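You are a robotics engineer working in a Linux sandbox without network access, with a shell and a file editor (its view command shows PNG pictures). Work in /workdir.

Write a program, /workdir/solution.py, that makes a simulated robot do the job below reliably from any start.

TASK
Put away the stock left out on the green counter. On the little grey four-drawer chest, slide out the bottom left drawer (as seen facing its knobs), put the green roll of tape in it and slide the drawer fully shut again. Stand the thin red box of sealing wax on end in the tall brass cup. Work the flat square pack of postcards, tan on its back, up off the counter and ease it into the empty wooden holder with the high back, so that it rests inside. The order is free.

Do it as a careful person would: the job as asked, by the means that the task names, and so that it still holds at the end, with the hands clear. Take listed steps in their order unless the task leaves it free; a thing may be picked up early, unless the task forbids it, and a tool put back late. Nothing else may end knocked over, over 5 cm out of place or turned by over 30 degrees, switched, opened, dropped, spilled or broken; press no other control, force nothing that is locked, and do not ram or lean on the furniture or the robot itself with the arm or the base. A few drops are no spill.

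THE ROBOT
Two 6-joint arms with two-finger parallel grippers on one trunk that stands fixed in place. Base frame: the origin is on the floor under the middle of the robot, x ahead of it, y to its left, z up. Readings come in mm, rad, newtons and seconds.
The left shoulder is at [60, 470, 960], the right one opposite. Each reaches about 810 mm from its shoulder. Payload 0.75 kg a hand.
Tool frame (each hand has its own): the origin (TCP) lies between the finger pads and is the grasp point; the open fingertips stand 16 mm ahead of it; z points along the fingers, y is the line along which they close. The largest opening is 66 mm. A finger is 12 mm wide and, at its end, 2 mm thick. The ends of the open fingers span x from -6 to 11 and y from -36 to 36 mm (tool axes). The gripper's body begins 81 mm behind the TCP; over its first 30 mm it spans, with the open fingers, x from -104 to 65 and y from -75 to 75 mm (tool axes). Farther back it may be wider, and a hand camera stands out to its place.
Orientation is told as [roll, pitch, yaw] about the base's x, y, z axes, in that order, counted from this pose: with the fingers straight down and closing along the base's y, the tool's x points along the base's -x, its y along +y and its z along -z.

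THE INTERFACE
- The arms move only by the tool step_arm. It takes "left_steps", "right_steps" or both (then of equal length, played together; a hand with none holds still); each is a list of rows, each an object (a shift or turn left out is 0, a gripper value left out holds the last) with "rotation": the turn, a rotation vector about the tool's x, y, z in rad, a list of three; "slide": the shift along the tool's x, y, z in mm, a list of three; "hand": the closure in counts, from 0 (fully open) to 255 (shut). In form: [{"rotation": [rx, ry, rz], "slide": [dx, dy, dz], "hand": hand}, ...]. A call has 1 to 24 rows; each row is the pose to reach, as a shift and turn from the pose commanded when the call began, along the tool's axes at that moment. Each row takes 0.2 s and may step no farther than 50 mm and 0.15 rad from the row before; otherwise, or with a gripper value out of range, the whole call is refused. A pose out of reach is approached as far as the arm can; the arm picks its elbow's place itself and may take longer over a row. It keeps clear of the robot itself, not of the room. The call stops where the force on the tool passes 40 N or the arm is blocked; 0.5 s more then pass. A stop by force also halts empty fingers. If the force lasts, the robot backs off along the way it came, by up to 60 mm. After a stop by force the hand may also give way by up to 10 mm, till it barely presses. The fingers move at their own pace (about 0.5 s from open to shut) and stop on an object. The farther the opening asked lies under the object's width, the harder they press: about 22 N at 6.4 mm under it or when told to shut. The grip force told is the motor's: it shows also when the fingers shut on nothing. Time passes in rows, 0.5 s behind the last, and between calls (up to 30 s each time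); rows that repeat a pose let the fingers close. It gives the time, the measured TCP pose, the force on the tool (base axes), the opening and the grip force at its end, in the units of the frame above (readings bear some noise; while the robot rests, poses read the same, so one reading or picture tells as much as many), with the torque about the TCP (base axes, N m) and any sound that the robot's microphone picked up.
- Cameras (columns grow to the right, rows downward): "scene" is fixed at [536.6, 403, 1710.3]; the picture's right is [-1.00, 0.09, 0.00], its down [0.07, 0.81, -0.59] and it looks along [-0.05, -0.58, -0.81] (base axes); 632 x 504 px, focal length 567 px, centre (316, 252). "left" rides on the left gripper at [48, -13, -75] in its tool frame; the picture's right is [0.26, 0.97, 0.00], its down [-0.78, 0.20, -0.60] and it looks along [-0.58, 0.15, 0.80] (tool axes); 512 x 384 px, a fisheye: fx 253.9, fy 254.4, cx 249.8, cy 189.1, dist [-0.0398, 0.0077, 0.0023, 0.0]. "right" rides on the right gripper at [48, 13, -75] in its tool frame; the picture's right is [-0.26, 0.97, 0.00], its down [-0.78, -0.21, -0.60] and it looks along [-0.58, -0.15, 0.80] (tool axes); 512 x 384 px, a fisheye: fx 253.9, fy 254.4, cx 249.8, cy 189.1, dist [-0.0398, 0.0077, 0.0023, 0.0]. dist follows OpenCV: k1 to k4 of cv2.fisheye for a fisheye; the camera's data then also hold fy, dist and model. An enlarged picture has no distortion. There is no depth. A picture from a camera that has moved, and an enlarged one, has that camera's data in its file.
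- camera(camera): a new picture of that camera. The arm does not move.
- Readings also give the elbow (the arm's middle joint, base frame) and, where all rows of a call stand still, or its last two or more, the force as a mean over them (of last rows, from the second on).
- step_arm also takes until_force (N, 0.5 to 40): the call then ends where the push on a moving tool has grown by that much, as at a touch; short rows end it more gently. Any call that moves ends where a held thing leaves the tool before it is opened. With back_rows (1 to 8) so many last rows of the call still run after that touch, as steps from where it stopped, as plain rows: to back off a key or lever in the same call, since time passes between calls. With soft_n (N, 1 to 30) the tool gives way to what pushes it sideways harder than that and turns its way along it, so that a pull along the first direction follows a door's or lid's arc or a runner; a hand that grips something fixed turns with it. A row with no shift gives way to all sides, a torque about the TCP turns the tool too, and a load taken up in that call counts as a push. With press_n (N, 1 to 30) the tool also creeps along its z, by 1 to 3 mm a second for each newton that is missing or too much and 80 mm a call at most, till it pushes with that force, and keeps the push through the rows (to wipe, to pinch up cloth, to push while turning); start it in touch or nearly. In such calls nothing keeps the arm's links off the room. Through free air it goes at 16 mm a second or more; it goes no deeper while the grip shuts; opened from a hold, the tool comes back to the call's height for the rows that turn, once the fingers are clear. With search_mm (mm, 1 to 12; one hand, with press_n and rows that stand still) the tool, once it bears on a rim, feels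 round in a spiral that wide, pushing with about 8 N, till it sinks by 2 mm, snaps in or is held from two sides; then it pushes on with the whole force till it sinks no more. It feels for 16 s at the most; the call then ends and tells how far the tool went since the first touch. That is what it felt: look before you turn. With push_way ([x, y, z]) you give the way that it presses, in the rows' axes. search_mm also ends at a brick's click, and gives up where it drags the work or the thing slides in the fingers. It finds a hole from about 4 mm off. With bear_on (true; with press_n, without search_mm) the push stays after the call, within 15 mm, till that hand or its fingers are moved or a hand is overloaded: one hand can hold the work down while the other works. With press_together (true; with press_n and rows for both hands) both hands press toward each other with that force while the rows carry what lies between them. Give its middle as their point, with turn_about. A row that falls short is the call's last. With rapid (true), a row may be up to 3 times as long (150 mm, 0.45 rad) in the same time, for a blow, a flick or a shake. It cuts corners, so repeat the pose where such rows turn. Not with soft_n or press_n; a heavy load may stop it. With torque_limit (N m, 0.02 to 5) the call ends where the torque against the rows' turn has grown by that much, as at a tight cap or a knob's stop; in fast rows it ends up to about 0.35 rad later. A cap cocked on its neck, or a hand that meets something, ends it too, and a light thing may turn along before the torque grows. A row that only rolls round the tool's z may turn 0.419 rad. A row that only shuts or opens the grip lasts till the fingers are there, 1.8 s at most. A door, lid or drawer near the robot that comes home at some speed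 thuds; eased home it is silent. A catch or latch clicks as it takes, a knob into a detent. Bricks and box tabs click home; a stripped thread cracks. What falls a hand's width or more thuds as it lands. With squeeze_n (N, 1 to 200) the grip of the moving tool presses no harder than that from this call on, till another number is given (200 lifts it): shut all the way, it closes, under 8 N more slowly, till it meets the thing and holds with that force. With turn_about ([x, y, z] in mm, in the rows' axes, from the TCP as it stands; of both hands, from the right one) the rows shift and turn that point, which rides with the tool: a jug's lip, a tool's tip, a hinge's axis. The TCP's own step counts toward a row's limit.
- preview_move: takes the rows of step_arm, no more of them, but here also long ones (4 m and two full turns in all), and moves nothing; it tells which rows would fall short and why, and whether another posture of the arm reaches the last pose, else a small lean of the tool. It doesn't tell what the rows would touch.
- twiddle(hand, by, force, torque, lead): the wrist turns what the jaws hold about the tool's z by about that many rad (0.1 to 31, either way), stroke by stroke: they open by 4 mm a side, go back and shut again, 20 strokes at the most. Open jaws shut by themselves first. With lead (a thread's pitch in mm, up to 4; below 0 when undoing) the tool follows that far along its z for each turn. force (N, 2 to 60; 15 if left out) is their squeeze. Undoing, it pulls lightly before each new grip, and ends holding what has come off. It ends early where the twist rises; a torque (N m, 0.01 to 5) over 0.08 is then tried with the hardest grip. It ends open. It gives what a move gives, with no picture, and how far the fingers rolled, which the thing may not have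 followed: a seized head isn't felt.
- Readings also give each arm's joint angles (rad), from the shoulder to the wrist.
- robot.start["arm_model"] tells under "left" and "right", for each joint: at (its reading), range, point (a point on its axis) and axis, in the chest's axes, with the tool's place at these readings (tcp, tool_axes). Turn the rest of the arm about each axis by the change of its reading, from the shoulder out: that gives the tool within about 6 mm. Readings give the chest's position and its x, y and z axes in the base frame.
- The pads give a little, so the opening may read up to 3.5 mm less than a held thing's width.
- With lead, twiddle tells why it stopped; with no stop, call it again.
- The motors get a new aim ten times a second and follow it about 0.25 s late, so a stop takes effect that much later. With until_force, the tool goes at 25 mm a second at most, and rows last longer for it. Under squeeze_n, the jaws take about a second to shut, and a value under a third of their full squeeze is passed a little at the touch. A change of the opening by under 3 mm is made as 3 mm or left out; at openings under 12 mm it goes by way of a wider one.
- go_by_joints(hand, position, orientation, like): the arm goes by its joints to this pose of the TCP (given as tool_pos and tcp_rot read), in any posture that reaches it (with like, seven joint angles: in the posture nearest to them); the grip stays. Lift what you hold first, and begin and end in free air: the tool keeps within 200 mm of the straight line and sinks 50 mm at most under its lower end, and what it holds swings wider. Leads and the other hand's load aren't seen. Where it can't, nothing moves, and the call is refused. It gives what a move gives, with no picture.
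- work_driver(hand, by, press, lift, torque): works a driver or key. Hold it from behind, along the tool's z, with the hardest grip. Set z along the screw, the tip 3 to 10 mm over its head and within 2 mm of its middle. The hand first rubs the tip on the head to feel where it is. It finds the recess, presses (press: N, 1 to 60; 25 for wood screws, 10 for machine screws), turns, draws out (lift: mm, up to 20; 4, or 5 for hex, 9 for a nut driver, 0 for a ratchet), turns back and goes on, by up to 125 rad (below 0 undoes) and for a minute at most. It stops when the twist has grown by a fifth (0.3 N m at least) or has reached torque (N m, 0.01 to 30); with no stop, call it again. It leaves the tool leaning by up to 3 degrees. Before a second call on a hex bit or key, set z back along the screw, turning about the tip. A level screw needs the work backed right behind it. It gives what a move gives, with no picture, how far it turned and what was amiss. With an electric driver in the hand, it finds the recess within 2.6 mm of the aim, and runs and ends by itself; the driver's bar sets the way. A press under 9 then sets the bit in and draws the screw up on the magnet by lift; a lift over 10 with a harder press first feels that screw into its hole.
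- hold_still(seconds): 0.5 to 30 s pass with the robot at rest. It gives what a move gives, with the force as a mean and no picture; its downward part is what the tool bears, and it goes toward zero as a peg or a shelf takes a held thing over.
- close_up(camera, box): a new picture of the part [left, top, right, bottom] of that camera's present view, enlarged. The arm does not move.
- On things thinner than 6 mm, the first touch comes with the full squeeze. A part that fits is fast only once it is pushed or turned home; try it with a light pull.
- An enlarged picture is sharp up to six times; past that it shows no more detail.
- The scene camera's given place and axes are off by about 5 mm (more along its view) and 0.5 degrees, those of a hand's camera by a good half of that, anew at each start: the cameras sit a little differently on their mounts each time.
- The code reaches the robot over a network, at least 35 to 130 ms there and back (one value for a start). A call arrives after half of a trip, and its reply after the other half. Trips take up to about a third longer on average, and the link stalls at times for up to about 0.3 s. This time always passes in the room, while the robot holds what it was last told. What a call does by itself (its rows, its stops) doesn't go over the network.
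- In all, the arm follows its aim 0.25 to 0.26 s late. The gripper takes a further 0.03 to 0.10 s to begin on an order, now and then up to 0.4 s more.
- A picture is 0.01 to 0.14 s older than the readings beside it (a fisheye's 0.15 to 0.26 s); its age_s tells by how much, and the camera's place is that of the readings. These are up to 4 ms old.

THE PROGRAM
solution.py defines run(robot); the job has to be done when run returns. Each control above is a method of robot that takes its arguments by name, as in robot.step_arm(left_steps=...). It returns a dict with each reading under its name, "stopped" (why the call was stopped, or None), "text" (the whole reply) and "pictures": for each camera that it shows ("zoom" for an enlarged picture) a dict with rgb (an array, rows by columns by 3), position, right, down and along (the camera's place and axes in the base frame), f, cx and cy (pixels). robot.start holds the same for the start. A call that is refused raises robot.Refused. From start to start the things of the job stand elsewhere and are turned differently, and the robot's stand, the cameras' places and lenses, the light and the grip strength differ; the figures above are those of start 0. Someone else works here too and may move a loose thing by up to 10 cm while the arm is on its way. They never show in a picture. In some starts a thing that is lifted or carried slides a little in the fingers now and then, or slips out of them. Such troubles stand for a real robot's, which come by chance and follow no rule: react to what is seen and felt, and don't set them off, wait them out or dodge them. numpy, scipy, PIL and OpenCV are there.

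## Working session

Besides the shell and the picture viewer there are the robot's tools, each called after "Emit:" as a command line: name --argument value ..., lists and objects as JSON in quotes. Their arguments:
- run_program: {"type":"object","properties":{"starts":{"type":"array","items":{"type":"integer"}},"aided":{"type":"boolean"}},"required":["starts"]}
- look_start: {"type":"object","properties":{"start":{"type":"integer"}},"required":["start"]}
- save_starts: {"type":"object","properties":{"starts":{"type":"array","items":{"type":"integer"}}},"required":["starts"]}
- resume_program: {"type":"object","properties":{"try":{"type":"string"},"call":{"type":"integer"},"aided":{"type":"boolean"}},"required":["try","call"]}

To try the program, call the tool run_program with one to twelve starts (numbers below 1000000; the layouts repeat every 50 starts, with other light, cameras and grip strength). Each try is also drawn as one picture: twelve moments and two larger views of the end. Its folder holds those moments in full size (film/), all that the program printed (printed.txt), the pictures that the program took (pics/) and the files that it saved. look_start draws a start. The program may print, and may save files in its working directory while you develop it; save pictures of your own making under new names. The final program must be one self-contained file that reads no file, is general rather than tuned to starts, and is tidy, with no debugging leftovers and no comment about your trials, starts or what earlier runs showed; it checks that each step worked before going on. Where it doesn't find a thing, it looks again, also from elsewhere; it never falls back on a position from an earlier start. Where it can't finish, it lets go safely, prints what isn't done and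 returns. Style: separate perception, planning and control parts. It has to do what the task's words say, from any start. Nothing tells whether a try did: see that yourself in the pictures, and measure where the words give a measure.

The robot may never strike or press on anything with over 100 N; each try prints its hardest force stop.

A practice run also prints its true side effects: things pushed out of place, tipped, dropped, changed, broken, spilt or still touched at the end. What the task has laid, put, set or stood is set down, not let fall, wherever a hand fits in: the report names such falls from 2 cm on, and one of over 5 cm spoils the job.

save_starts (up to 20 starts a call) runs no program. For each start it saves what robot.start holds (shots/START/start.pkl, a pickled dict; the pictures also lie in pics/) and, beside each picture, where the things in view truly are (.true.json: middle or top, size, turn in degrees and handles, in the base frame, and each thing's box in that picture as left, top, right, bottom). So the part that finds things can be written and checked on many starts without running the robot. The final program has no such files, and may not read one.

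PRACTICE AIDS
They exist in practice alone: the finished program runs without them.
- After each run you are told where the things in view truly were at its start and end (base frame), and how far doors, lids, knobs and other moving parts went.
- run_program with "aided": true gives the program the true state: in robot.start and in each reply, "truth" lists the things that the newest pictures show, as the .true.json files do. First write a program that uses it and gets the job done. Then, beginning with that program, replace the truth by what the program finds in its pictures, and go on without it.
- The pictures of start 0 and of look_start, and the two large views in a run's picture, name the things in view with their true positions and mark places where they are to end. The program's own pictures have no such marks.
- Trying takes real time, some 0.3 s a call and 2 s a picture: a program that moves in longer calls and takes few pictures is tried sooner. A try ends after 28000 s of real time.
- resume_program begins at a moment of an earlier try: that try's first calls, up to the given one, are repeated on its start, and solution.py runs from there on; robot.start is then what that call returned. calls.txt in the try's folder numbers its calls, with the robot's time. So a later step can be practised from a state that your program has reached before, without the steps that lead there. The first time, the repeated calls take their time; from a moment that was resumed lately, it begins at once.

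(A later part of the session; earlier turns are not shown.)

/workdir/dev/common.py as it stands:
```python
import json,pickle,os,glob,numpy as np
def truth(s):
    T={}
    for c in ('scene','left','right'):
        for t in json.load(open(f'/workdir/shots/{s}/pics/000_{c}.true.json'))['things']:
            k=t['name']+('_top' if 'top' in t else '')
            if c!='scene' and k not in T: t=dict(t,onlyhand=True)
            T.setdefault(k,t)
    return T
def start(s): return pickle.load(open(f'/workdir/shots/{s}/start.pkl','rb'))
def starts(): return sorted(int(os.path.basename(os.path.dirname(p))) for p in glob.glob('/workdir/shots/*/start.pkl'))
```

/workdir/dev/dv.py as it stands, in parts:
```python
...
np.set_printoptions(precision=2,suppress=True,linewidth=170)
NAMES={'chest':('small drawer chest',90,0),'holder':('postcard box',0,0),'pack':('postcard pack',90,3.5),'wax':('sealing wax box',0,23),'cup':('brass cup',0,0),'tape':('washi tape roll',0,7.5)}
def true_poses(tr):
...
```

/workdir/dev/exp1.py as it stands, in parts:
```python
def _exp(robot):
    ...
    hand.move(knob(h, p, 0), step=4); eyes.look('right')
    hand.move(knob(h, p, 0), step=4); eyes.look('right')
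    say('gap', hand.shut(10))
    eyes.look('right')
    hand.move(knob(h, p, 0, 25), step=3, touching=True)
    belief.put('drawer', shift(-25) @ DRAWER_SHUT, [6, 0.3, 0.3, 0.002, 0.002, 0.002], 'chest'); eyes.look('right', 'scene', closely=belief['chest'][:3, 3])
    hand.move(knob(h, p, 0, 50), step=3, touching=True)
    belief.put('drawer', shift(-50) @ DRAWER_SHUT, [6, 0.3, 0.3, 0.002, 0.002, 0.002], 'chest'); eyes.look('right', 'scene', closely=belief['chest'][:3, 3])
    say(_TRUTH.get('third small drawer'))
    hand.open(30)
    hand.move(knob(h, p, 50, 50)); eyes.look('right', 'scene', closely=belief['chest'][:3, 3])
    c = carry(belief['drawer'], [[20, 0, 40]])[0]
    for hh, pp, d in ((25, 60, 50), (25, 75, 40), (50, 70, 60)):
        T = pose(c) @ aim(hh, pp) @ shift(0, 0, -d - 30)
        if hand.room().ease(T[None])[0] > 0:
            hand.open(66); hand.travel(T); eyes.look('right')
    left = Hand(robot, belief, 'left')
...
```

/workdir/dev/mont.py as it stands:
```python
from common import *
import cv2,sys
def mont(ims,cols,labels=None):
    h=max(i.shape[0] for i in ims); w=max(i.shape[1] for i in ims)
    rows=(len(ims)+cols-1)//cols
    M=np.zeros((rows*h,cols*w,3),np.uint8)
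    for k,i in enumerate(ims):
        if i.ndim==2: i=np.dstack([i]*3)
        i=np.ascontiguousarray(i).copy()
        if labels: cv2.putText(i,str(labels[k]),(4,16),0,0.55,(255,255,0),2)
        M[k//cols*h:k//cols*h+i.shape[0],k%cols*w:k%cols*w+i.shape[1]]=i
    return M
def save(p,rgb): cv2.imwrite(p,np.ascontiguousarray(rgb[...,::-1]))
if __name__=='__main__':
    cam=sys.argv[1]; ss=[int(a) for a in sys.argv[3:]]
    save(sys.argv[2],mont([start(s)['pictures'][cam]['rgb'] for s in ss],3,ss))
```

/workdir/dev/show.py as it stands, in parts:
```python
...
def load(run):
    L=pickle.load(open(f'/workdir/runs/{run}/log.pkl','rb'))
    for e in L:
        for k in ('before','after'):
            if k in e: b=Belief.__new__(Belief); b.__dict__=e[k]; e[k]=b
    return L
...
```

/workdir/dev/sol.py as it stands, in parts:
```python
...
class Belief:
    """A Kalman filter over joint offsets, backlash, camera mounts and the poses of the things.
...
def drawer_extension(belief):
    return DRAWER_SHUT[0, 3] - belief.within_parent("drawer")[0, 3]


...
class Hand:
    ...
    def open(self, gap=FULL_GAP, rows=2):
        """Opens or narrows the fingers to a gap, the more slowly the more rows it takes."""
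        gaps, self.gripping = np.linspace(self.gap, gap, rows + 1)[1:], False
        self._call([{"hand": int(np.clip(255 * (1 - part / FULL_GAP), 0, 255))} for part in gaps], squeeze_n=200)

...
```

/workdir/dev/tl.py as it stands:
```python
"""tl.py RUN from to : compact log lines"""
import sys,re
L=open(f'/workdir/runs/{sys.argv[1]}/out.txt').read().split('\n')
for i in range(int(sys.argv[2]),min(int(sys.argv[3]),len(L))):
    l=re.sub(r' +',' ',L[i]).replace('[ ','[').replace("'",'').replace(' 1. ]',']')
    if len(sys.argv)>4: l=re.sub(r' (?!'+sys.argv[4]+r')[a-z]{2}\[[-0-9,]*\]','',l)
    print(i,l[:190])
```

```bash
cd /workdir/dev; cat parts/p3*.py
```

```text
# ======================================================================================================
# Perception: what is believed about the arms, the cameras and the things
# ======================================================================================================

PLAY = np.array([3, 2, 3, 7, 6.5, 8]) / 1000
JOINT_DOUBT = np.array([20, 12, 15, 45, 35, 45]) / 1000
FLEX_DOUBT = np.array([1.5] * 3 + [0.005] * 3)
ON_COUNTER = np.array([10, 10, 0.2, 0.002, 0.002, 0.15])
LET_GO = np.array([4, 4, 1.5, 0.05, 0.05, 0.08])


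class Belief:
    """A Kalman filter over joint offsets, backlash, camera mounts and the poses of the things.

    Each frame hangs on a parent (None is the base) by an anchor pose, which a twist in the state corrects.
    The tools hang on their arms. Joint readings are only the motors' angles, so they need correcting too.
    """

    def __init__(self, start):
        self.blocks, self.mean, self.cov = {}, np.zeros(0), np.zeros((0, 0))
        self.ties, self.motors, self.slack, self.gap = {}, {}, {}, {}
        self.missing = set()
        scene = start["pictures"]["scene"]
        axes = Rotation.from_matrix(np.c_[scene["right"], scene["down"], scene["along"]]).as_matrix()
        self._add("scene camera", [5, 5, 9, 0.008, 0.008, 0.008])
        self.ties["scene camera"] = None, pose(scene["position"], axes)
        for side, arm in ARMS.items():
            self._add(side, FLEX_DOUBT)
            self._add(side + " joints", JOINT_DOUBT)
            self._add(side + " play", [0.35])
            self._add(side + " camera", [2, 2, 3.5, 0.005, 0.005, 0.005])
            self.ties[side + " camera"] = side, arm.camera
            self.motors[side], self.slack[side] = arm.from_reading(start[side + "_joint angles"]), np.zeros(6)
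            self.gap[side] = start[side + "_opening"]
        for name in SHAPES:
            self._add(name, np.zeros(6))

    def _add(self, name, doubt):
        self.blocks[name] = slice(len(self.mean), len(self.mean) + len(doubt))
        self.mean = np.r_[self.mean, np.zeros(len(doubt))]
        self.cov = np.diag(np.r_[np.diag(self.cov), np.square(doubt)])

    def __getitem__(self, name):
        return self.frame(name)[0]

    def things(self):
        return [name for name in SHAPES if name in self.ties]

    def knows(self, name):
        return name in self.ties and name not in self.missing

    def places(self):
        return {name: self[name] for name in self.things() if name not in self.missing}

    def parent(self, name):
        return self.ties[name][0] if name in self.ties else None

    def held(self, side):
        return next((name for name in self.things() if self.parent(name) == side), None)

    def within_parent(self, name):
        return self.ties[name][1] @ from_twist(self.state(name))

    def state(self, name):
        return self.mean[self.blocks[name]]

    def save(self):
        return self.mean.copy(), self.cov.copy(), dict(self.ties), set(self.missing)

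    def restore(self, saved):
        self.mean, self.cov, self.ties, self.missing = (part.copy() for part in saved)

    def play(self, side):
        return PLAY * np.clip(1.3 + self.state(side + " play"), 0.3, 2.5)

    def links(self, side):
        """The true joint angles."""
        return self.motors[side] + self.state(side + " joints") - self.play(side) * self.slack[side]

    def frame(self, name):
        """A frame's pose and how its twist about the base's origin changes with the state."""
        motion = np.zeros((6, len(self.mean)))
        if name in ARMS:
            where, jacobian = ARMS[name].tool(self.links(name)), ARMS[name].jacobian(self.links(name))
            motion[:, self.blocks[name + " joints"]] = jacobian
            motion[:, self.blocks[name + " play"]] = -jacobian @ (PLAY * self.slack[name])[:, None]
        else:
            parent, where = self.ties[name]
            if parent:
                above, motion = self.frame(parent)
                where = above @ where
        where = where @ from_twist(self.state(name))
        motion[:, self.blocks[name]] += adjoint(where)
        return where, motion

    def put(self, name, where, doubt=ON_COUNTER, parent=None):
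        """Starts afresh on a thing; its pose and the doubt about it are in the parent's axes."""
        block = self.blocks[name]
        self.ties[name] = parent, where
        self.missing.discard(name)
        self.mean[block] = self.cov[block] = self.cov[:, block] = 0
        self.loosen(name, doubt)

    def loosen(self, name, doubt):
        into_own = adjoint(pose(rotation=self.ties[name][1][:3, :3].T))
        self.cov[self.blocks[name], self.blocks[name]] += into_own @ np.diag(np.square(doubt)) @ into_own.T

    def moved(self, side, motors):
        """Takes in new motor angles: gears change flank, and what was learnt about the flex fades."""
        change = motors - self.motors[side]
        self.slack[side] = np.clip(self.slack[side] + change / self.play(side), -1, 1)
        self.motors[side] = motors
        block, kept = self.blocks[side], np.exp(-length(change) / 1.5)
        self.mean[block] *= kept
        self.cov[block] *= kept
        self.cov[:, block] *= kept
        self.cov[block, block] += np.diag((1 - kept ** 2) * FLEX_DOUBT ** 2)

    def balls(self, side):
        """Centres and radii of the balls that cover an arm and its hand."""
        hand = ARMS[side].hand_balls(self.gap[side])
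        centres, radii = ARMS[side].link_balls(self.links(side))
        return np.r_[centres, carry(self[side], hand[:, :3])], np.r_[radii, hand[:, 3]]


# ======================================================================================================
# Perception: pictures
# ======================================================================================================

class View:
    """One picture with its lens, the parts of it that the robot covers, and its edges."""

    TURNS = 12

    def __init__(self, camera, picture, belief):
        self.camera, self.rgb = camera, np.asarray(picture["rgb"])
        self.focal = np.array([picture["f"], picture.get("fy", picture["f"])])
        self.centre = np.array([picture["cx"], picture["cy"]])
        self.fisheye = picture["dist"] if picture.get("model") == "fisheye" else None
        self.size = np.array(self.rgb.shape[1::-1])
        red, green, blue = np.log(self.rgb.astype(np.float32) + 15).transpose(2, 0, 1)
        self.tones = np.dstack([(red + green + blue) / 3, 2 * (red - green), blue - (red + green) / 2])
        self.pose = belief[camera + " camera"]
        self.blind = self._blind_parts(belief)
        self._edge_distances, self._nearness = None, {}

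    def project(self, points):
        local = (points - self.pose[:3, 3]) @ self.pose[:3, :3]
        if self.fisheye is None:
            return self.centre + self.focal * local[..., :2] / np.maximum(local[..., 2:], 1)
        angle = np.arctan2(length(local[..., :2]), local[..., 2])[..., None]
        bent = angle * (1 + sum(k * angle ** (2 * n + 2) for n, k in enumerate(self.fisheye)))
        return self.centre + self.focal * bent * unit(local[..., :2])

    def slopes(self, points):
        """How each point's pixel moves with the point, as points x 2 x 3."""
        return np.stack([self.project(points + 0.1 * axis) - self.project(points) for axis in (X, Y, Z)], -1) / 0.1

    def normals(self, points, ways):
        along = unit(self.project(points + 0.5 * ways) - self.project(points))
        return along[..., ::-1] * [-1, 1]

    def lookup(self, image, pixels):
        column, row = np.moveaxis(np.clip(np.rint(pixels), 0, self.size - 1).astype(int), -1, 0)
        return image[row, column]

    def shows(self, points):
        return ~self.lookup(self.blind, self.project(points))

    def pixel_size(self, point):
        return length(point - self.pose[:3, 3]) / self.focal[0]

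    def silhouette(self, shape, where):
        """A mask of the pixels that a thing covers."""
        mask = np.zeros(self.rgb.shape[:2], np.uint8)
        points = carry(where, shape.skin)
        points = points[(points - self.pose[:3, 3]) @ self.pose[:3, 2] > 0]
        if len(points) > 2:
            cv2.fillConvexPoly(mask, cv2.convexHull(np.clip(self.project(points), -5000, 5000).astype(np.int32)), 1)
        return mask > 0

    def _blind_parts(self, belief):
        blind = np.zeros(self.rgb.shape[:2], np.uint8)
        for side in ARMS:
            if side == self.camera:
                self._draw_fingers(blind, belief[side], belief.gap[side])
                continue
            for centre, radius in zip(*belief.balls(side)):
                if (centre - self.pose[:3, 3]) @ self.pose[:3, 2] > radius:
                    middle = np.clip(self.project(centre), -5000, 5000).astype(int)
                    cv2.circle(blind, tuple(middle.tolist()), int((radius + 2) / self.pixel_size(centre)), 1, -1)
        if self.fisheye is not None:
            rows, columns = np.indices(blind.shape)
            blind[np.hypot(columns - self.centre[0], rows - self.centre[1]) > 268] = 1
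        blind[[0, -1]] = blind[:, [0, -1]] = 1
        return cv2.dilate(blind, np.ones((7, 7), np.uint8)) > 0

    def _draw_fingers(self, blind, tool, gap):
        corners = np.array([(x, y + gap / 2, z) for z, *xy in FINGER for x in xy[:2] for y in xy[2:]])
        mix = np.linspace(0, 1, 6)[:, None, None, None]
        for sign, first in itertools.product((1, -1), range(0, len(corners) - 4, 4)):
            piece = corners[first:first + 8] * [1, sign, 1]
            cloud = (piece[:, None] * mix + piece * (1 - mix)).reshape(-1, 3)
            cv2.fillConvexPoly(blind, cv2.convexHull(np.rint(self.project(carry(tool, cloud))).astype(np.int32)), 1)

    def edges_across(self, points, normals, reach):
        """Offsets and strengths of the edges met along each point's normal, within the reach in pixels."""
        steps = np.arange(-reach - 3, reach + 3.01, 0.5)
        pixels, profile = self.project(points), 0
        for aside in (-1.5, 0, 1.5):
            path = (pixels + aside * normals[:, ::-1] * [1, -1])[:, None] + steps[:, None] * normals[:, None]
            profile = profile + cv2.remap(self.tones, path.astype(np.float32), None, cv2.INTER_LINEAR,
                                          borderMode=cv2.BORDER_REPLICATE) / 3
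        taps = np.arange(-4, 5) / 2
        kernel = taps * np.exp(-taps ** 2)
        change = length(cv2.filter2D(profile, -1, (kernel / (kernel @ taps))[None].astype(np.float32)))
        before, here, after = change[:, 5:-7], change[:, 6:-6], change[:, 7:-5]
        peak = (here > before) & (here >= after)
        offsets = steps[6:-6] + peak * 0.25 * (before - after) / np.minimum(before - 2 * here + after, -1e-9)
        return offsets, peak * here ** 2 / (here ** 2 + 0.04 ** 2)

    def edge_match(self, pixels, normals, spread):
        """For each pixel, how much nearer than usual an edge with that normal lies."""
        spread = int(np.clip(round(spread), 2, 12))
        if spread not in self._nearness:
            near = np.exp(-0.5 * (self._distances() / spread) ** 2)
            near -= np.array([cv2.blur(layer, (12 * spread + 1,) * 2) for layer in near])
            self._nearness[spread] = near * ~self.blind
        layer = np.rint(np.arctan2(normals[:, 1], normals[:, 0]) / np.pi * self.TURNS).astype(int) % self.TURNS
        column, row = np.moveaxis(np.clip(np.rint(pixels), 0, self.size - 1).astype(int), -1, 0)
        return self._nearness[spread][layer, row, column]

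    def _distances(self):
        if self._edge_distances is None:
            smooth = cv2.GaussianBlur(self.tones, (0, 0), 0.9)
            dx, dy = cv2.Sobel(smooth, cv2.CV_32F, 1, 0) / 8, cv2.Sobel(smooth, cv2.CV_32F, 0, 1) / 8
            xx, xy, yy = (dx * dx).sum(2), (dx * dy).sum(2), (dy * dy).sum(2)
            angle = np.arctan2(2 * xy, xx - yy) / 2
            strength = np.sqrt((xx + yy + np.hypot(xx - yy, 2 * xy)) / 2)
            rows, columns = np.indices(angle.shape, np.float32)
            edge = strength > 0.03
            for sign in (1, -1):
                edge &= strength >= cv2.remap(strength, columns + sign * np.cos(angle), rows + sign * np.sin(angle),
                                              cv2.INTER_LINEAR)
            layers = [edge & (np.cos(2 * (angle - k * np.pi / self.TURNS)) > np.cos(0.5)) for k in range(self.TURNS)]
            self._edge_distances = np.array([cv2.distanceTransform((~layer).astype(np.uint8), cv2.DIST_L2, 3)
                                             for layer in layers])
        return self._edge_distances


# ======================================================================================================
# Perception: fitting the models to a picture
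# ======================================================================================================

MODEL_DOUBT = np.array([0.4] * 3 + [0.003] * 3)
FEWEST_POINTS = 8


def own_outline(view, shape, where, spacing=5):
    """A thing's edge points and directions that it doesn't hide itself, about so many pixels apart."""
    eye = carry(inverse(where), [view.pose[:3, 3]])[0]
    step = 12 if shape is SHAPES["counter"] else max(2.0, spacing * view.pixel_size(where[:3, 3]))
    points, ways = shape.outline(eye, step)
    facing = ~shape.hides(points, eye)
    points, ways = carry(where, points[facing]), ways[facing] @ where[:3, :3].T
    strides = length(view.project(points + step * ways) - view.project(points)) / (0.6 * spacing)
    kept = np.diff(np.cumsum(np.minimum(strides, 1)) // 1, prepend=0) > 0
    return points[kept], ways[kept]


def uncovered(view, points, places, but):
    """Which points no other thing hides."""
    free = np.ones(len(points), bool)
    for name, where in places.items():
        if name != but:
            local = carry(inverse(where), np.r_[points + Z, [view.pose[:3, 3]]])
            free &= ~SHAPES[name].hides(local[:-1], local[-1])
    return free


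class Sighting:
    """The edges of one thing, or of a camera's own fingers, as the belief expects them in a picture."""

    def __init__(self, belief, view, name, places):
        self.name, self.support = name, 0.0
        self.roughness = (MODEL_DOUBT * (3 if name == "counter" else 1)) ** 2
        where, motion = belief.frame(name)
        points, ways = own_outline(view, finger_shape(belief.gap[name]) if name in ARMS else SHAPES[name], where)
        seen = uncovered(view, points, places, name) & (name in ARMS or view.shows(points))
        self.share = seen.sum() / max(len(seen), 1)
        self.points, self.normals = points[seen], view.normals(points[seen], ways[seen])
        if len(self.points) >= FEWEST_POINTS:
            middle = self.points.mean(0)
            slopes = view.slopes(self.points)
            self.flow = np.concatenate([slopes, np.cross((self.points - middle)[:, None], slopes)], -1)
            self.link = adjoint(pose(-middle)) @ (motion - belief.frame(view.camera + " camera")[1])

    def rate(self, matches):
        """Sets the support from each point's match; edges must be borne out in both directions of the picture."""
        spread = self.normals.T @ self.normals + 2 * np.eye(2)
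        borne = (self.normals.T * matches) @ self.normals + 2 * matches.mean() * np.eye(2)
        self.support = np.sqrt(matches.mean() * max(np.linalg.eigvals(np.linalg.solve(spread, borne)).real.min(), 0))


def sightings(belief, view, names):
    view.pose = belief[view.camera + " camera"]
    places = belief.places()
    found = [Sighting(belief, view, name, places) for name in names]
    return [sighting for sighting in found if len(sighting.points) >= FEWEST_POINTS]


def fit(belief, view, names, guess=0, reaches=(7, 4, 2)):
    """Updates the belief so that the named things' edges meet the picture's; gives their sightings."""
    prior, size = belief.mean.copy(), len(belief.mean)
    belief.mean += guess
    for reach in reaches:
        parts = sightings(belief, view, names)
        edges = [view.edges_across(part.points, part.normals, reach + 2) for part in parts]
        rows = [np.einsum("pi,pij->pj", part.normals, part.flow) for part in parts]
        twists = np.zeros((len(parts), 6))
        for width in np.geomspace(reach / 2, max(reach / 4, 0.7), 4):
            information, pull, terms = np.zeros((size, size)), np.zeros(size), []
            for part, (offsets, strengths), row, twist in zip(parts, edges, rows, twists):
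                match = strengths * np.exp(-0.5 * ((offsets - (row @ twist)[:, None]) / width) ** 2)
                best = np.arange(len(row)), match.argmax(1)
                part.rate(match[best])
                weight = match[best] / (match[best] + 0.15) / 1.5 ** 2
                stiffness = row.T @ (row * weight[:, None])
                softened = inverse(np.eye(6) + stiffness * part.roughness)
                terms.append((softened @ stiffness, softened @ row.T @ (weight * offsets[best])))
                information += part.link.T @ terms[-1][0] @ part.link
                pull += part.link.T @ terms[-1][1]
            system = np.eye(size) + belief.cov @ information
            step = np.linalg.solve(system, belief.cov @ pull + prior - belief.mean)
            twists = [part.link @ step + part.roughness * (force - stiffness @ part.link @ step)
                      for part, (stiffness, force) in zip(parts, terms)]
        belief.mean += step
    cov = np.linalg.solve(system, belief.cov)
    belief.cov = (cov + cov.T) / 2
    view.pose = belief[view.camera + " camera"]
    return {part.name: part for part in parts}


def rough_guesses(belief, view, names, count=3):
    """Changes of state that bring the edges near the picture's, sought where the belief is least sure."""
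    parts = sightings(belief, view, names)
    if not parts:
        return [0]
    flow = np.concatenate([part.flow[::2] @ part.link for part in parts])
    pixels = np.concatenate([view.project(part.points[::2]) for part in parts])
    normals = np.concatenate([part.normals[::2] for part in parts])
    variances, axes = np.linalg.eigh(belief.cov)
    root = axes * np.sqrt(np.maximum(variances, 0))
    _, spreads, ways = np.linalg.svd(flow.reshape(-1, len(root)) @ root / np.sqrt(len(flow)), full_matrices=False)
    if spreads[0] < 1.5:
        return [0]
    counts = np.minimum(np.rint(3 * spreads[:3] / 4.5), 10)
    sigmas = np.stack(grid(*(np.arange(-n, n + 1) * 3 / max(n, 1) for n in counts)), -1)
    changes = root @ ways[:3].T
    scores = view.edge_match(pixels + np.einsum("pij,gj->gpi", flow @ changes, sigmas), normals, 4).mean(1)
    scores -= 0.004 * (sigmas ** 2).sum(1)
    guesses = []
    while len(guesses) < count and scores.max() > -1:
        best = sigmas[scores.argmax()]
        guesses.append(changes @ best)
        scores[length((sigmas - best) * spreads[:3]) < 9] = -1
    return guesses


def best_fit(belief, view, names):
    """Fits from several rough guesses and keeps the fit that most edges bear out."""
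    before, outcomes = belief.save(), []
    for guess in rough_guesses(belief, view, names):
        belief.restore(before)
        parts = fit(belief, view, names, guess)
        outcomes.append((sum((part.support - 0.2) * len(part.points) for part in parts.values()), parts, belief.save()))
    _, parts, after = max(outcomes, key=lambda outcome: outcome[0])
    belief.restore(after)
    view.pose = belief[view.camera + " camera"]
    return parts
```

```bash
cd /workdir/dev; python3 tl.py 019_start218 212 240 | cut -c1-200; cat > /tmp/d.py <<'E'
from dv import *
import glob
for run in sorted(glob.glob('/workdir/runs/01[7-9]*')):
    log=pickle.load(open(run+'/log.pkl','rb'))
    L=[e for e in log if e['kind']=='look']
    t=L[-1]['truth']; t0=L[0]['truth']
    out=[]
    for e in L:
        if e['fn']=='locate' and e['args'][0][0]=='drawer':
            b=Belief.__new__(Belief); b.__dict__=e['after']
            out.append((round(drawer_extension(b),1),e['truth']['third small drawer']['now']))
    c,c0=t['small drawer chest'],t0['small drawer chest']
    print(run[-13:],out,'end',t['third small drawer']['now'],'chest',np.subtract(c['centre'],c0['centre'])[:2],c['yaw']-c0['yaw'],[t[k+' small drawer']['now'] for k in ('first','second','fourth')])
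E
./py /tmp/d.py
```

```text
212 == shut_drawer (call 198)
213 == slide_drawer 0 (call 198)
214 == with_room cup (call 198)
215 PLAN rest the arm: 160 [260, 290, 1100] 0.0s
216  r 199 rows 20 to [258.1 -290.2 1098. ] err [-0.7 -0.8 3.4] F [6. 6. 3.] gap 66.0 
217 PLAN take the knob: 109 [right, 4, 33, 39] 1.1s
218 == reach drawer right (call 200)
219  r 202 rows 20 to [497. -43.3 935.2] err [-2. -2.5 -3. ] F [-8. -13. 2.] gap 26.0 
220 look 61 call 204 take_in [right, scene] 0.9s {} ch[-2,-9,0] ho[-5,-9,0] pa[-5,-7,1] wa[-2,-7,7] cu[-2,-7,0] ta[-1,-7,-1]
221  r 205 rows 7 to [528. -42.7 914. ] err [-0.1 -1.2 -1.9] F [-10. -13. 3.] gap 26.0 
222 look 62 call 206 take_in [right] 0.2s {} ch[-2,-9,0] ho[-5,-10,0] pa[-5,-8,1] wa[-2,-7,7] cu[-3,-7,0] ta[-2,-7,-1]
223  r 207 rows 6 to [546.5 -42.8 903.3] err [-0.6 -0.7 -3.7] F [-12. -15. 3.] gap 26.0 
224  r 208 rows 1 to [546.5 -42.6 903.2] err [1.1 -0.1 -0.2] F [9. 10. -2.] gap 26.0 
225 look 63 call 209 take_in [right] 0.3s {} ch[-2,-9,0] ho[-5,-10,0] pa[-5,-8,1] wa[-2,-7,7] cu[-3,-7,0] ta[-7,-7,-1]
226  r 210 rows 1 to [546.5 -43.2 903.3] err [-0.6 -1.1 -1.4] F [8. 12. -6.] gap 26.0 
227  r 211 rows 1 to [546.5 -43.1 903.3] err [-0.1 -1. 0.6] F [-3. -4. -2.] gap 26.0 
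228 == shut 10 (call 211)
229  gap 10.8
230  r 213 rows 19 to [600.6 -44.2 902.6] err [-2.6 3.9 1.9] F [-18. -17. 3.] gap 10.8 touch
231 == leave_knob right right (call 213)
232  r 215 rows 5 to [562.2 -44.4 929.4] err [-0.1 -0.4 -0.3] F [16. 17. -5.] gap 25.7 touch
233 look 64 call 217 take_in [right, scene] 1.9s {} ch[-3,-9,0] ho[-5,-10,0] pa[-5,-8,1] wa[-2,-7,7] cu[-3,-7,0] ta[-5,-7,-1]
234 look 65 call 217 locate [right, scene] 0.2s (drawer, 8, 0.36, [-35.8 37.8 -0.1]) ch[-3,-9,0] ho[-5,-10,0] pa[-5,-8,1] wa[-2,-7,7] cu[-3,-7,0] ta[-1,-8,-1]
235 == stow_pack (call 217)
236 == find pack (call 217)
237 PLAN rest the arm: 160 [260, 290, 1100] 0.1s
238  r 218 rows 22 to [260. -289.8 1102.1] err [-0.3 -3. 2.4] F [8. 9. 5.] gap 25.7 
239 look 66 call 223 take_in [scene, scene, left, right] 4.1s {pack: 1.63} ch[-3,-9,0] ho[-5,-10,0] pa[-5,-8,1] wa[-2,-7,7] cu[-3,-7,0] ta[-1,-8,-1]
ns/017_start1 [(50.4, 49.9), (0.1, -0.0)] end -0.0 chest [2. 0.] -1.0 [0.0, 0.0, 0.0]
s/017_start11 [(49.8, 49.5), (-0.4, -0.0)] end -0.0 chest [2. 1.] -1.0 [0.0, 0.0, 0.0]
ns/017_start3 [(50.4, 50.0), (0.3, -0.0)] end -0.0 chest [2. 0.] 0.0 [0.0, 0.0, 0.0]
s/017_start43 [(49.9, 50.0), (0.7, 0.0)] end 0.0 chest [1. 1.] 0.0 [0.0, 0.0, 0.0]
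ns/017_start6 [(50.3, 50.0), (0.7, -0.0)] end -0.0 chest [1. 0.] -1.0 [0.1, 0.2, 0.2]
ns/017_start7 [(50.0, 50.0), (-0.1, -0.0)] end -0.0 chest [2. 0.] 0.0 [0.4, 0.0, 0.2]
/018_start109 [(49.4, 50.0), (-0.2, -0.0)] end -0.0 chest [1. 0.] 0.0 [0.0, 0.0, 0.0]
/018_start110 [(51.6, 50.0), (0.4, -0.0)] end -0.0 chest [2. 2.] 0.0 [0.2, 0.4, 0.3]
/018_start112 [(49.5, 50.0), (0.6, -0.0)] end -0.0 chest [1. 0.] 0.0 [0.0, 0.0, 0.0]
/018_start114 [(50.2, 50.0), (0.7, -0.0)] end -0.0 chest [ 8. -4.] -1.0 [0.0, 1.4, 0.5]
/018_start115 [(49.9, 49.6), (0.3, -0.0)] end -0.0 chest [3. 1.] -1.0 [0.0, 0.0, 0.0]
/018_start116 [] end 0.0 chest [0. 0.] 0.0 [0.0, 0.0, 0.0]
/018_start117 [(50.5, 50.0), (0.2, -0.0)] end -0.0 chest [1. 1.] 0.0 [0.0, 0.0, 0.0]
/018_start119 [(50.1, 50.0), (0.7, -0.0)] end -0.0 chest [0. 1.] 0.0 [0.0, 0.0, 0.0]
/018_start120 [(49.5, 50.0), (1.1, -0.0)] end -0.0 chest [1. 1.] -1.0 [0.0, 0.0, 0.0]
/018_start121 [(50.5, 50.0), (1.1, -0.0)] end -0.0 chest [2. 1.] -1.0 [0.0, 0.1, 0.0]
/018_start122 [(50.2, 50.0), (-1.1, -0.0)] end -0.0 chest [2. 1.] -1.0 [0.0, 0.0, 0.0]
/018_start123 [(49.5, 50.0), (0.4, -0.0)] end -0.0 chest [0. 1.] -1.0 [0.0, 0.0, 0.0]
/019_start116 [(49.8, 50.0), (0.3, -0.0)] end -0.0 chest [8. 1.] -3.0 [0.4, 0.2, 0.1]
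/019_start124 [(49.3, 50.0), (0.7, -0.0)] end -0.0 chest [4. 1.] -2.0 [0.4, 0.2, 0.1]
/019_start125 [(50.3, 50.0), (0.5, -0.0)] end -0.0 chest [1. 0.] 0.0 [0.0, 0.0, 0.0]
/019_start126 [(50.4, 50.0), (-0.3, -0.0)] end -0.0 chest [1. 0.] 0.0 [0.0, 0.0, 0.0]
/019_start127 [(50.3, 50.0), (1.9, -0.0)] end -0.0 chest [1. 0.] 0.0 [0.0, 0.0, 0.0]
/019_start128 [(48.7, 48.8), (3.2, -0.0), (1.7, -0.0)] end -0.0 chest [3. 4.] -3.0 [0.0, 0.0, 0.0]
/019_start129 [(50.7, 50.0), (0.1, -0.0)] end -0.0 chest [4. 1.] -1.0 [0.2, 0.2, 0.2]
/019_start130 [(50.4, 50.0), (-0.4, -0.0)] end -0.0 chest [0. 0.] 1.0 [0.0, 0.0, 0.0]
/019_start131 [] end 0.0 chest [0. 0.] 0.0 [0.0, 0.0, 0.0]
/019_start132 [(49.1, 50.0), (0.4, -0.0)] end -0.0 chest [0. 0.] 0.0 [0.1, 0.1, 0.1]
/019_start142 [(48.7, 50.0), (0.3, -0.0)] end -0.0 chest [2. 1.] -1.0 [0.0, 0.0, 0.0]
/019_start218 [(49.8, 50.0), (-0.2, 1.9)] end 1.9 chest [7. 1.] -3.0 [0.1, 0.0, 0.0]
```

```bash
cd /workdir/dev; ./py - <<'E'
from dv import *
log=pickle.load(open('/workdir/runs/019_start218/log.pkl','rb'))
C={e['n']:e for e in log if e['kind']=='call'}
calls=[(C[n]['call'],C[n]['kw']) for n in (213,214,215)]
src=f"""
CALLS={calls!r}
def note(robot,tag):
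    r=robot.camera(camera='right')
    T={{t['name']:t for t in r['truth']}}
    print(tag,T['third small drawer']['now'],T['third small drawer']['handles'],T['small drawer chest']['centre'],T['small drawer chest']['yaw'],r['right_tool_pos'])
def run(robot):
    note(robot,'before')
    for k,kw in CALLS:
        getattr(robot,k)(**kw); note(robot,k)
"""
open('/workdir/solution.py','w').write(src)
E
sed -n 210,217p ../runs/019_start218/calls.txt
```

```text
210 350.5 s step_arm
211 351.5 s step_arm
212 353.8 s step_arm
213 358.4 s step_arm
214 359.8 s step_arm
215 361.8 s step_arm
216 361.9 s camera
217 362.0 s close_up
```

Emit:
resume_program --try "019_start218" --call 212 --aided true

```text
start 218: the program crashed; ended at 354 s after 1 calls; force stops 0; side effects: mini drawer is still touched; picture: runs/020_start218/film.png
truly, at the start (base frame, mm): third small drawer middle [647.0, -32.0, 888.0], slid to 0.0 (shut 0.0, open 50.0); washi tape roll middle [396.0, 96.0, 867.0], turned -140.0 degrees; third small drawer tray top [647.0, -32.0, 868.0], turned -90.0 degrees; sealing wax box middle [563.0, 240.0, 883.0], turned -104.0 degrees; postcard pack middle [362.0, -209.0, 863.0], turned -90.0 degrees; postcard box top [513.0, -289.0, 865.0], turned 117.0 degrees; brass cup middle [513.0, 78.0, 910.0], turned 166.0 degrees; postcard box middle [513.0, -289.0, 901.0], turned 117.0 degrees; second small drawer middle [647.0, -108.0, 953.0], slid to 0.0 (shut 0.0, open 50.0); cash key middle [551.0, 347.0, 965.0], slid to -0.0 (shut 0.0, open 3.0); first small drawer middle [647.0, -32.0, 953.0], slid to 0.0 (shut 0.0, open 50.0); small drawer chest middle [650.0, -70.0, 927.0], turned -90.0 degrees; add key middle [593.0, 347.0, 965.0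], slid to -0.0 (shut 0.0, open 3.0); three key middle [551.0, 392.0, 965.0], slid to -0.0 (shut 0.0, open 3.0); fourth small drawer middle [647.0, -108.0, 888.0], slid to 0.0 (shut 0.0, open 50.0)
truly, at the end (base frame, mm): third small drawer middle [603.0, -32.0, 888.0], slid to 44.8 (shut 0.0, open 50.0); washi tape roll middle [606.0, -41.0, 890.0], turned -93.0 degrees; third small drawer tray top [603.0, -32.0, 868.0], turned -90.0 degrees; sealing wax box middle [513.0, 80.0, 918.0], turned 65.0 degrees; postcard pack middle [362.0, -209.0, 863.0], turned -90.0 degrees; postcard box top [513.0, -289.0, 865.0], turned 117.0 degrees; first small drawer middle [647.0, -32.0, 953.0], slid to 0.1 (shut 0.0, open 50.0); small drawer chest middle [651.0, -70.0, 927.0], turned -90.0 degrees; brass cup middle [513.0, 78.0, 910.0], turned 166.0 degrees; fourth small drawer middle [647.0, -108.0, 888.0], slid to 0.0 (shut 0.0, open 50.0); second small drawer middle [647.0, -108.0, 953.0], slid to 0.0 (shut 0.0, open 50.0); postcard box middle [513.0, -289.0, 901.0], turned 117.0 degrees; spray bottle middle [780.0, -250.0, 995.0], turned 0.0 degrees; receipt roll middle [770.0, 210.0, 888.0], turned -90.0 degrees; cash key middle [551.0, 347.0, 965.0], slid to -0.0 (shut 0.0, open 3.0); zero key middle [509.0, 470.0, 965.0], slid to -0.0 (shut 0.0, open 3.0)
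truly, parts that move: third small drawer slides from 0 (shut) to 50 (open) mm: 0 at the start, 0 to 50 on the way, 44.8 at the end; second small drawer slides from 0 (shut) to 50 (open) mm: 0 at the start, 0 to 0 on the way, 0 at the end; cash key slides from 0 (shut) to 3 (open) mm: -0 at the start, -0 to -0 on the way, -0 at the end; first small drawer slides from 0 (shut) to 50 (open) mm: 0 at the start, 0 to 0.1 on the way, 0.1 at the end; add key slides from 0 (shut) to 3 (open) mm: -0 at the start, -0 to -0 on the way, -0 at the end; three key slides from 0 (shut) to 3 (open) mm: -0 at the start, -0 to -0 on the way, -0 at the end; fourth small drawer slides from 0 (shut) to 50 (open) mm: 0 at the start, 0 to 0 on the way, 0 at the end; two key slides from 0 (shut) to 3 (open) mm: -0 at the start, -0 to -0 on the way, -0 at the end
Traceback (most recent call last):
  File "solution.py", line 8, in run
    note(robot,'before')
    ~~~~^^^^^^^^^^^^^^^^
  File "solution.py", line 6, in note
    print(tag,T['third small drawer']['now'],T['third small drawer']['handles'],T['small drawer chest']['centre'],T['small drawer chest']['yaw'],r['right_tool_pos'])
                                                                                                                                                 ~^^^^^^^^^^^^^^^^^^
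KeyError: 'right_tool_pos'
```

```bash
cd /workdir; sed -i "s/,r\['right_tool_pos'\])/)/" solution.py; python3 - <<'E'
s=open('/workdir/solution.py').read()
s=s.replace("""    for k,kw in CALLS:
        getattr(robot,k)(**kw); note(robot,k)""","""    for k,kw in CALLS:
        r=getattr(robot,k)(**kw); note(robot,str(r['right_tool_pos']))""")
open('/workdir/solution.py','w').write(s)
E
```

```text
(no output)
```

Emit:
resume_program --try "019_start218" --call 212 --aided true

```text
start 218: the program ran to its end; ended at 362 s after 7 calls; force stops 0; side effects: none; picture: runs/021_start218/film.png
truly, at the start (base frame, mm): third small drawer middle [647.0, -32.0, 888.0], slid to 0.0 (shut 0.0, open 50.0); washi tape roll middle [396.0, 96.0, 867.0], turned -140.0 degrees; third small drawer tray top [647.0, -32.0, 868.0], turned -90.0 degrees; sealing wax box middle [563.0, 240.0, 883.0], turned -104.0 degrees; postcard pack middle [362.0, -209.0, 863.0], turned -90.0 degrees; postcard box top [513.0, -289.0, 865.0], turned 117.0 degrees; brass cup middle [513.0, 78.0, 910.0], turned 166.0 degrees; postcard box middle [513.0, -289.0, 901.0], turned 117.0 degrees; second small drawer middle [647.0, -108.0, 953.0], slid to 0.0 (shut 0.0, open 50.0); cash key middle [551.0, 347.0, 965.0], slid to -0.0 (shut 0.0, open 3.0); first small drawer middle [647.0, -32.0, 953.0], slid to 0.0 (shut 0.0, open 50.0); small drawer chest middle [650.0, -70.0, 927.0], turned -90.0 degrees; add key middle [593.0, 347.0, 965.0], slid to -0.0 (shut 0.0, open 3.0); three key middle [551.0, 392.0, 965.0], slid to -0.0 (shut 0.0, open 3.0); fourth small drawer middle [647.0, -108.0, 888.0], slid to 0.0 (shut 0.0, open 50.0)
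truly, at the end (base frame, mm): third small drawer middle [653.0, -31.0, 888.0], slid to 1.6 (shut 0.0, open 50.0); third small drawer tray top [653.0, -31.0, 868.0], turned -92.0 degrees; sealing wax box middle [513.0, 80.0, 918.0], turned 65.0 degrees; brass cup top [513.0, 78.0, 864.0], turned 166.0 degrees; postcard pack middle [362.0, -209.0, 863.0], turned -90.0 degrees; postcard box top [513.0, -289.0, 865.0], turned 117.0 degrees; first small drawer middle [654.0, -31.0, 953.0], slid to 0.1 (shut 0.0, open 50.0); small drawer chest middle [656.0, -69.0, 927.0], turned -92.0 degrees; second small drawer middle [651.0, -107.0, 953.0], slid to 0.0 (shut 0.0, open 50.0); fourth small drawer middle [651.0, -107.0, 888.0], slid to 0.0 (shut 0.0, open 50.0); brass cup middle [513.0, 78.0, 910.0], turned 166.0 degrees; postcard box middle [513.0, -289.0, 901.0], turned 117.0 degrees; spray bottle middle [780.0, -250.0, 995.0], turned 0.0 degrees; spray bottle trigger middle [743.0, -250.0, 1085.0], turned to -0.0 degrees (shut 0.0, open 20.0); receipt roll middle [770.0, 210.0, 888.0], turned -90.0 degrees; cash key middle [551.0, 347.0, 965.0], slid to -0.0 (shut 0.0, open 3.0)
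truly, parts that move: third small drawer slides from 0 (shut) to 50 (open) mm: 0 at the start, 0 to 44.8 on the way, 1.6 at the end; second small drawer slides from 0 (shut) to 50 (open) mm: 0 at the start, 0 to 0 on the way, 0 at the end; cash key slides from 0 (shut) to 3 (open) mm: -0 at the start, -0 to -0 on the way, -0 at the end; first small drawer slides from 0 (shut) to 50 (open) mm: 0 at the start, 0 to 0.1 on the way, 0.1 at the end; add key slides from 0 (shut) to 3 (open) mm: -0 at the start, -0 to -0 on the way, -0 at the end; three key slides from 0 (shut) to 3 (open) mm: -0 at the start, -0 to -0 on the way, -0 at the end; fourth small drawer slides from 0 (shut) to 50 (open) mm: 0 at the start, 0 to 0 on the way, 0 at the end; zero key slides from 0 (shut) to 3 (open) mm: -0 at the start, -0 to -0 on the way, -0 at the end
before 44.8 [[560.0, -32.0, 895.0]] [651.0, -70.0, 927.0] -90.0
[596.4, -33.8, 900.7] -0.0 [[611.0, -29.0, 895.0]] [656.0, -69.0, 927.0] -92.0
[599.1, -37.1, 900.0] -0.0 [[612.0, -29.0, 895.0]] [656.0, -69.0, 927.0] -92.0
[559.9, -38.3, 925.3] 1.6 [[610.0, -29.0, 895.0]] [656.0, -69.0, 927.0] -92.0
```

```bash
cd /workdir/dev; cat pl.py; cat show.py | head -40; cat ed.py; cat parts/p1*.py | sed -n 1,40p
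```

```text
"""pl.py wax|pack|tape|drag starts... : offline plans on true layouts"""
from dv import *
import sol
REP=[]
_bp=sol.best_plan
def bp(what,merit,bounds,*ch,**kw):
    t0=time.time()
    try: v=_bp(what,merit,bounds,*ch,**kw)
    except Setback: REP.append(f'FAIL({what})'); raise
    m=merit(*v[:len(ch)],*np.array(v[len(ch):])[:,None])[0]
    REP.append(f"{what.split()[0]}:{m:.0f} {[x if isinstance(x,str) else round(float(x)) for x in v if not isinstance(x,np.ndarray)]}".replace(', ',',').replace("'",'')); return v
sol.best_plan=bp
def rest(b,side): n=len(REP); b.motors[side]=ARMS[side].solve(plan_rest(b,side)); del REP[n:]
def world(s):
    b=Belief(start(s))
    for k,P in true_poses(truth(s)).items(): b.put(k,P)
    if not b.knows('cup'): b.put('cup',pickle.load(open(f'/workdir/dev/cache/{s}.pkl','rb'))['cup'])
    b.put('drawer',DRAWER_SHUT,[.3]*6,'chest')
    for side in ARMS: rest(b,side)
    REP.clear(); return b
def take(b,name,g,grip=None):
    grip=g.grip if grip is None else grip
    b.motors[g.side]=ARMS[g.side].solve(raised(b[name]@g.grip,40)); b.gap[g.side]=g.width; b.put(name,inverse(grip),[1]*6,g.side)
def relay(b,name,g):
    take(b,name,g); T=plan_put_down(b,g.side); b.put(name,T@inverse(g.grip)); rest(b,g.side)
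def wax(b):
    try: g=plan_wax_grasp(b,GOOD_MERIT)
    except NoRoom:
        try: relay(b,'wax',plan_wax_lift(b))
        except NoRoom: pass
        g=plan_wax_grasp(b)
    take(b,'wax',g); plan_wax_setting(b,g.side)
def pack(b):
    for k in ('wax','tape'): del b.ties[k]
    try: g,l,h=plan_pack_grasp(b,GOOD_MERIT)
    except NoRoom:
        try: side,T=plan_pack_drag(b); b.put('pack',T[-2]@inverse(T[2])@b['pack'])
        except NoRoom: pass
        g,l,h=plan_pack_grasp(b)
    take(b,'pack',g,h); plan_pack_setting(b,g.side)
def knob(b):
    try: plan_knob_grasp(b,50,GOOD_MERIT)
    except NoRoom:
        if cup_before_drawer(b):
            side,T=plan_cup_push(b); M=T[-2]@inverse(T[2])
            for k in ('cup','wax'): b.put(k,M@b[k])
        plan_knob_grasp(b,50)
def tape(b):
    b.put('wax',b['cup']@shift(z=58)@spin(0,90)); knob(b); b.put('drawer',drawer_at(50),[.3]*6,'chest')
    try: g=plan_tape_grasp(b,GOOD_MERIT)
    except NoRoom:
        try: relay(b,'tape',plan_tape_grasp(b,any_arm=True))
        except NoRoom: pass
        g=plan_tape_grasp(b)
    take(b,'tape',g); T,g2=plan_handover(b,'left')
    b.motors['left']=ARMS['left'].solve(T); take(b,'tape',g2); rest(b,'left'); plan_posting(b,'right')
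if __name__=='__main__':
  f=globals()[sys.argv[1]]
  for s in [int(a) for a in sys.argv[2:]]:
    if s==46: continue
    try: b=world(s); f(b)
    except Setback: pass
    except KeyError as e: REP.append(f'no {e}')
    print(s,*REP,flush=True)
"""show.py RUN out.png cols scale look[:k]... [raw] : overlays of logged looks"""
from dv import *
def load(run):
    L=pickle.load(open(f'/workdir/runs/{run}/log.pkl','rb'))
    for e in L:
        for k in ('before','after'):
            if k in e: b=Belief.__new__(Belief); b.__dict__=e[k]; e[k]=b
    return L
def looks(run): return [e for e in load(run) if e['kind']=='look']
if __name__=='__main__':
    run,out,cols,sc=sys.argv[1:5]; sc=float(sc); LL=looks(run); ims=[];lab=[]
    a=sys.argv[5:]; raw='raw' in a; when='before' if 'before' in a else 'after'
    for w in [x for x in a if x[0].isdigit()]:
        i,_,k=w.partition(':'); e=LL[int(i)]
        for j,(cam,pic) in enumerate(e['pics']):
            if k and int(k)!=j: continue
            v=View(cam,pic,e[when]); s2=sc*512/v.rgb.shape[1]
            ims.append(cv2.resize(v.rgb,None,fx=s2,fy=s2,interpolation=cv2.INTER_CUBIC) if raw else draw(e[when],v,s2)); lab.append(f'{i}:{j} {cam}')
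    save(out,mont(ims,int(cols),lab))
def sub(p,*pairs):
    p='/workdir/dev/'+p; s=open(p).read()
    for a,b in zip(pairs[::2],pairs[1::2]):
        assert s.count(a)==1,(p,a,s.count(a))
        s=s.replace(a,b)
    open(p,'w').write(s)
def cut(p,a,b,new):
    """replace from marker a up to (not including) marker b"""
    p='/workdir/dev/'+p; s=open(p).read(); assert s.count(a)==1,(a,s.count(a))
    i=s.index(a); j=s.index(b,i) if b else len(s)
    open(p,'w').write(s[:i]+new+s[j:])
"""Puts the stock on the shop counter away: wax into the cup, tape into the drawer, cards into the holder.

Parts, in order: geometry, the models of robot and things, perception, planning, control, the job.
Lengths are in mm, angles in rad unless a name says degrees; poses are 4 x 4 matrices in the base frame.
"""
import collections
import contextlib
import functools
import itertools

import cv2
import numpy as np
from scipy.spatial.transform import Rotation


class Setback(Exception):
    """A step did not work out; the job may look again and retry it."""


class NoRoom(Setback):
    """As things stand, no good way was found to do a step."""


class Slipped(Setback):
    """A held thing has come loose."""


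class NotFound(Setback):
    """A thing was not found from any place."""


# ======================================================================================================
# Geometry
# ======================================================================================================

X, Y, Z = np.eye(3)
inverse = np.linalg.inv


def length(vectors):
```

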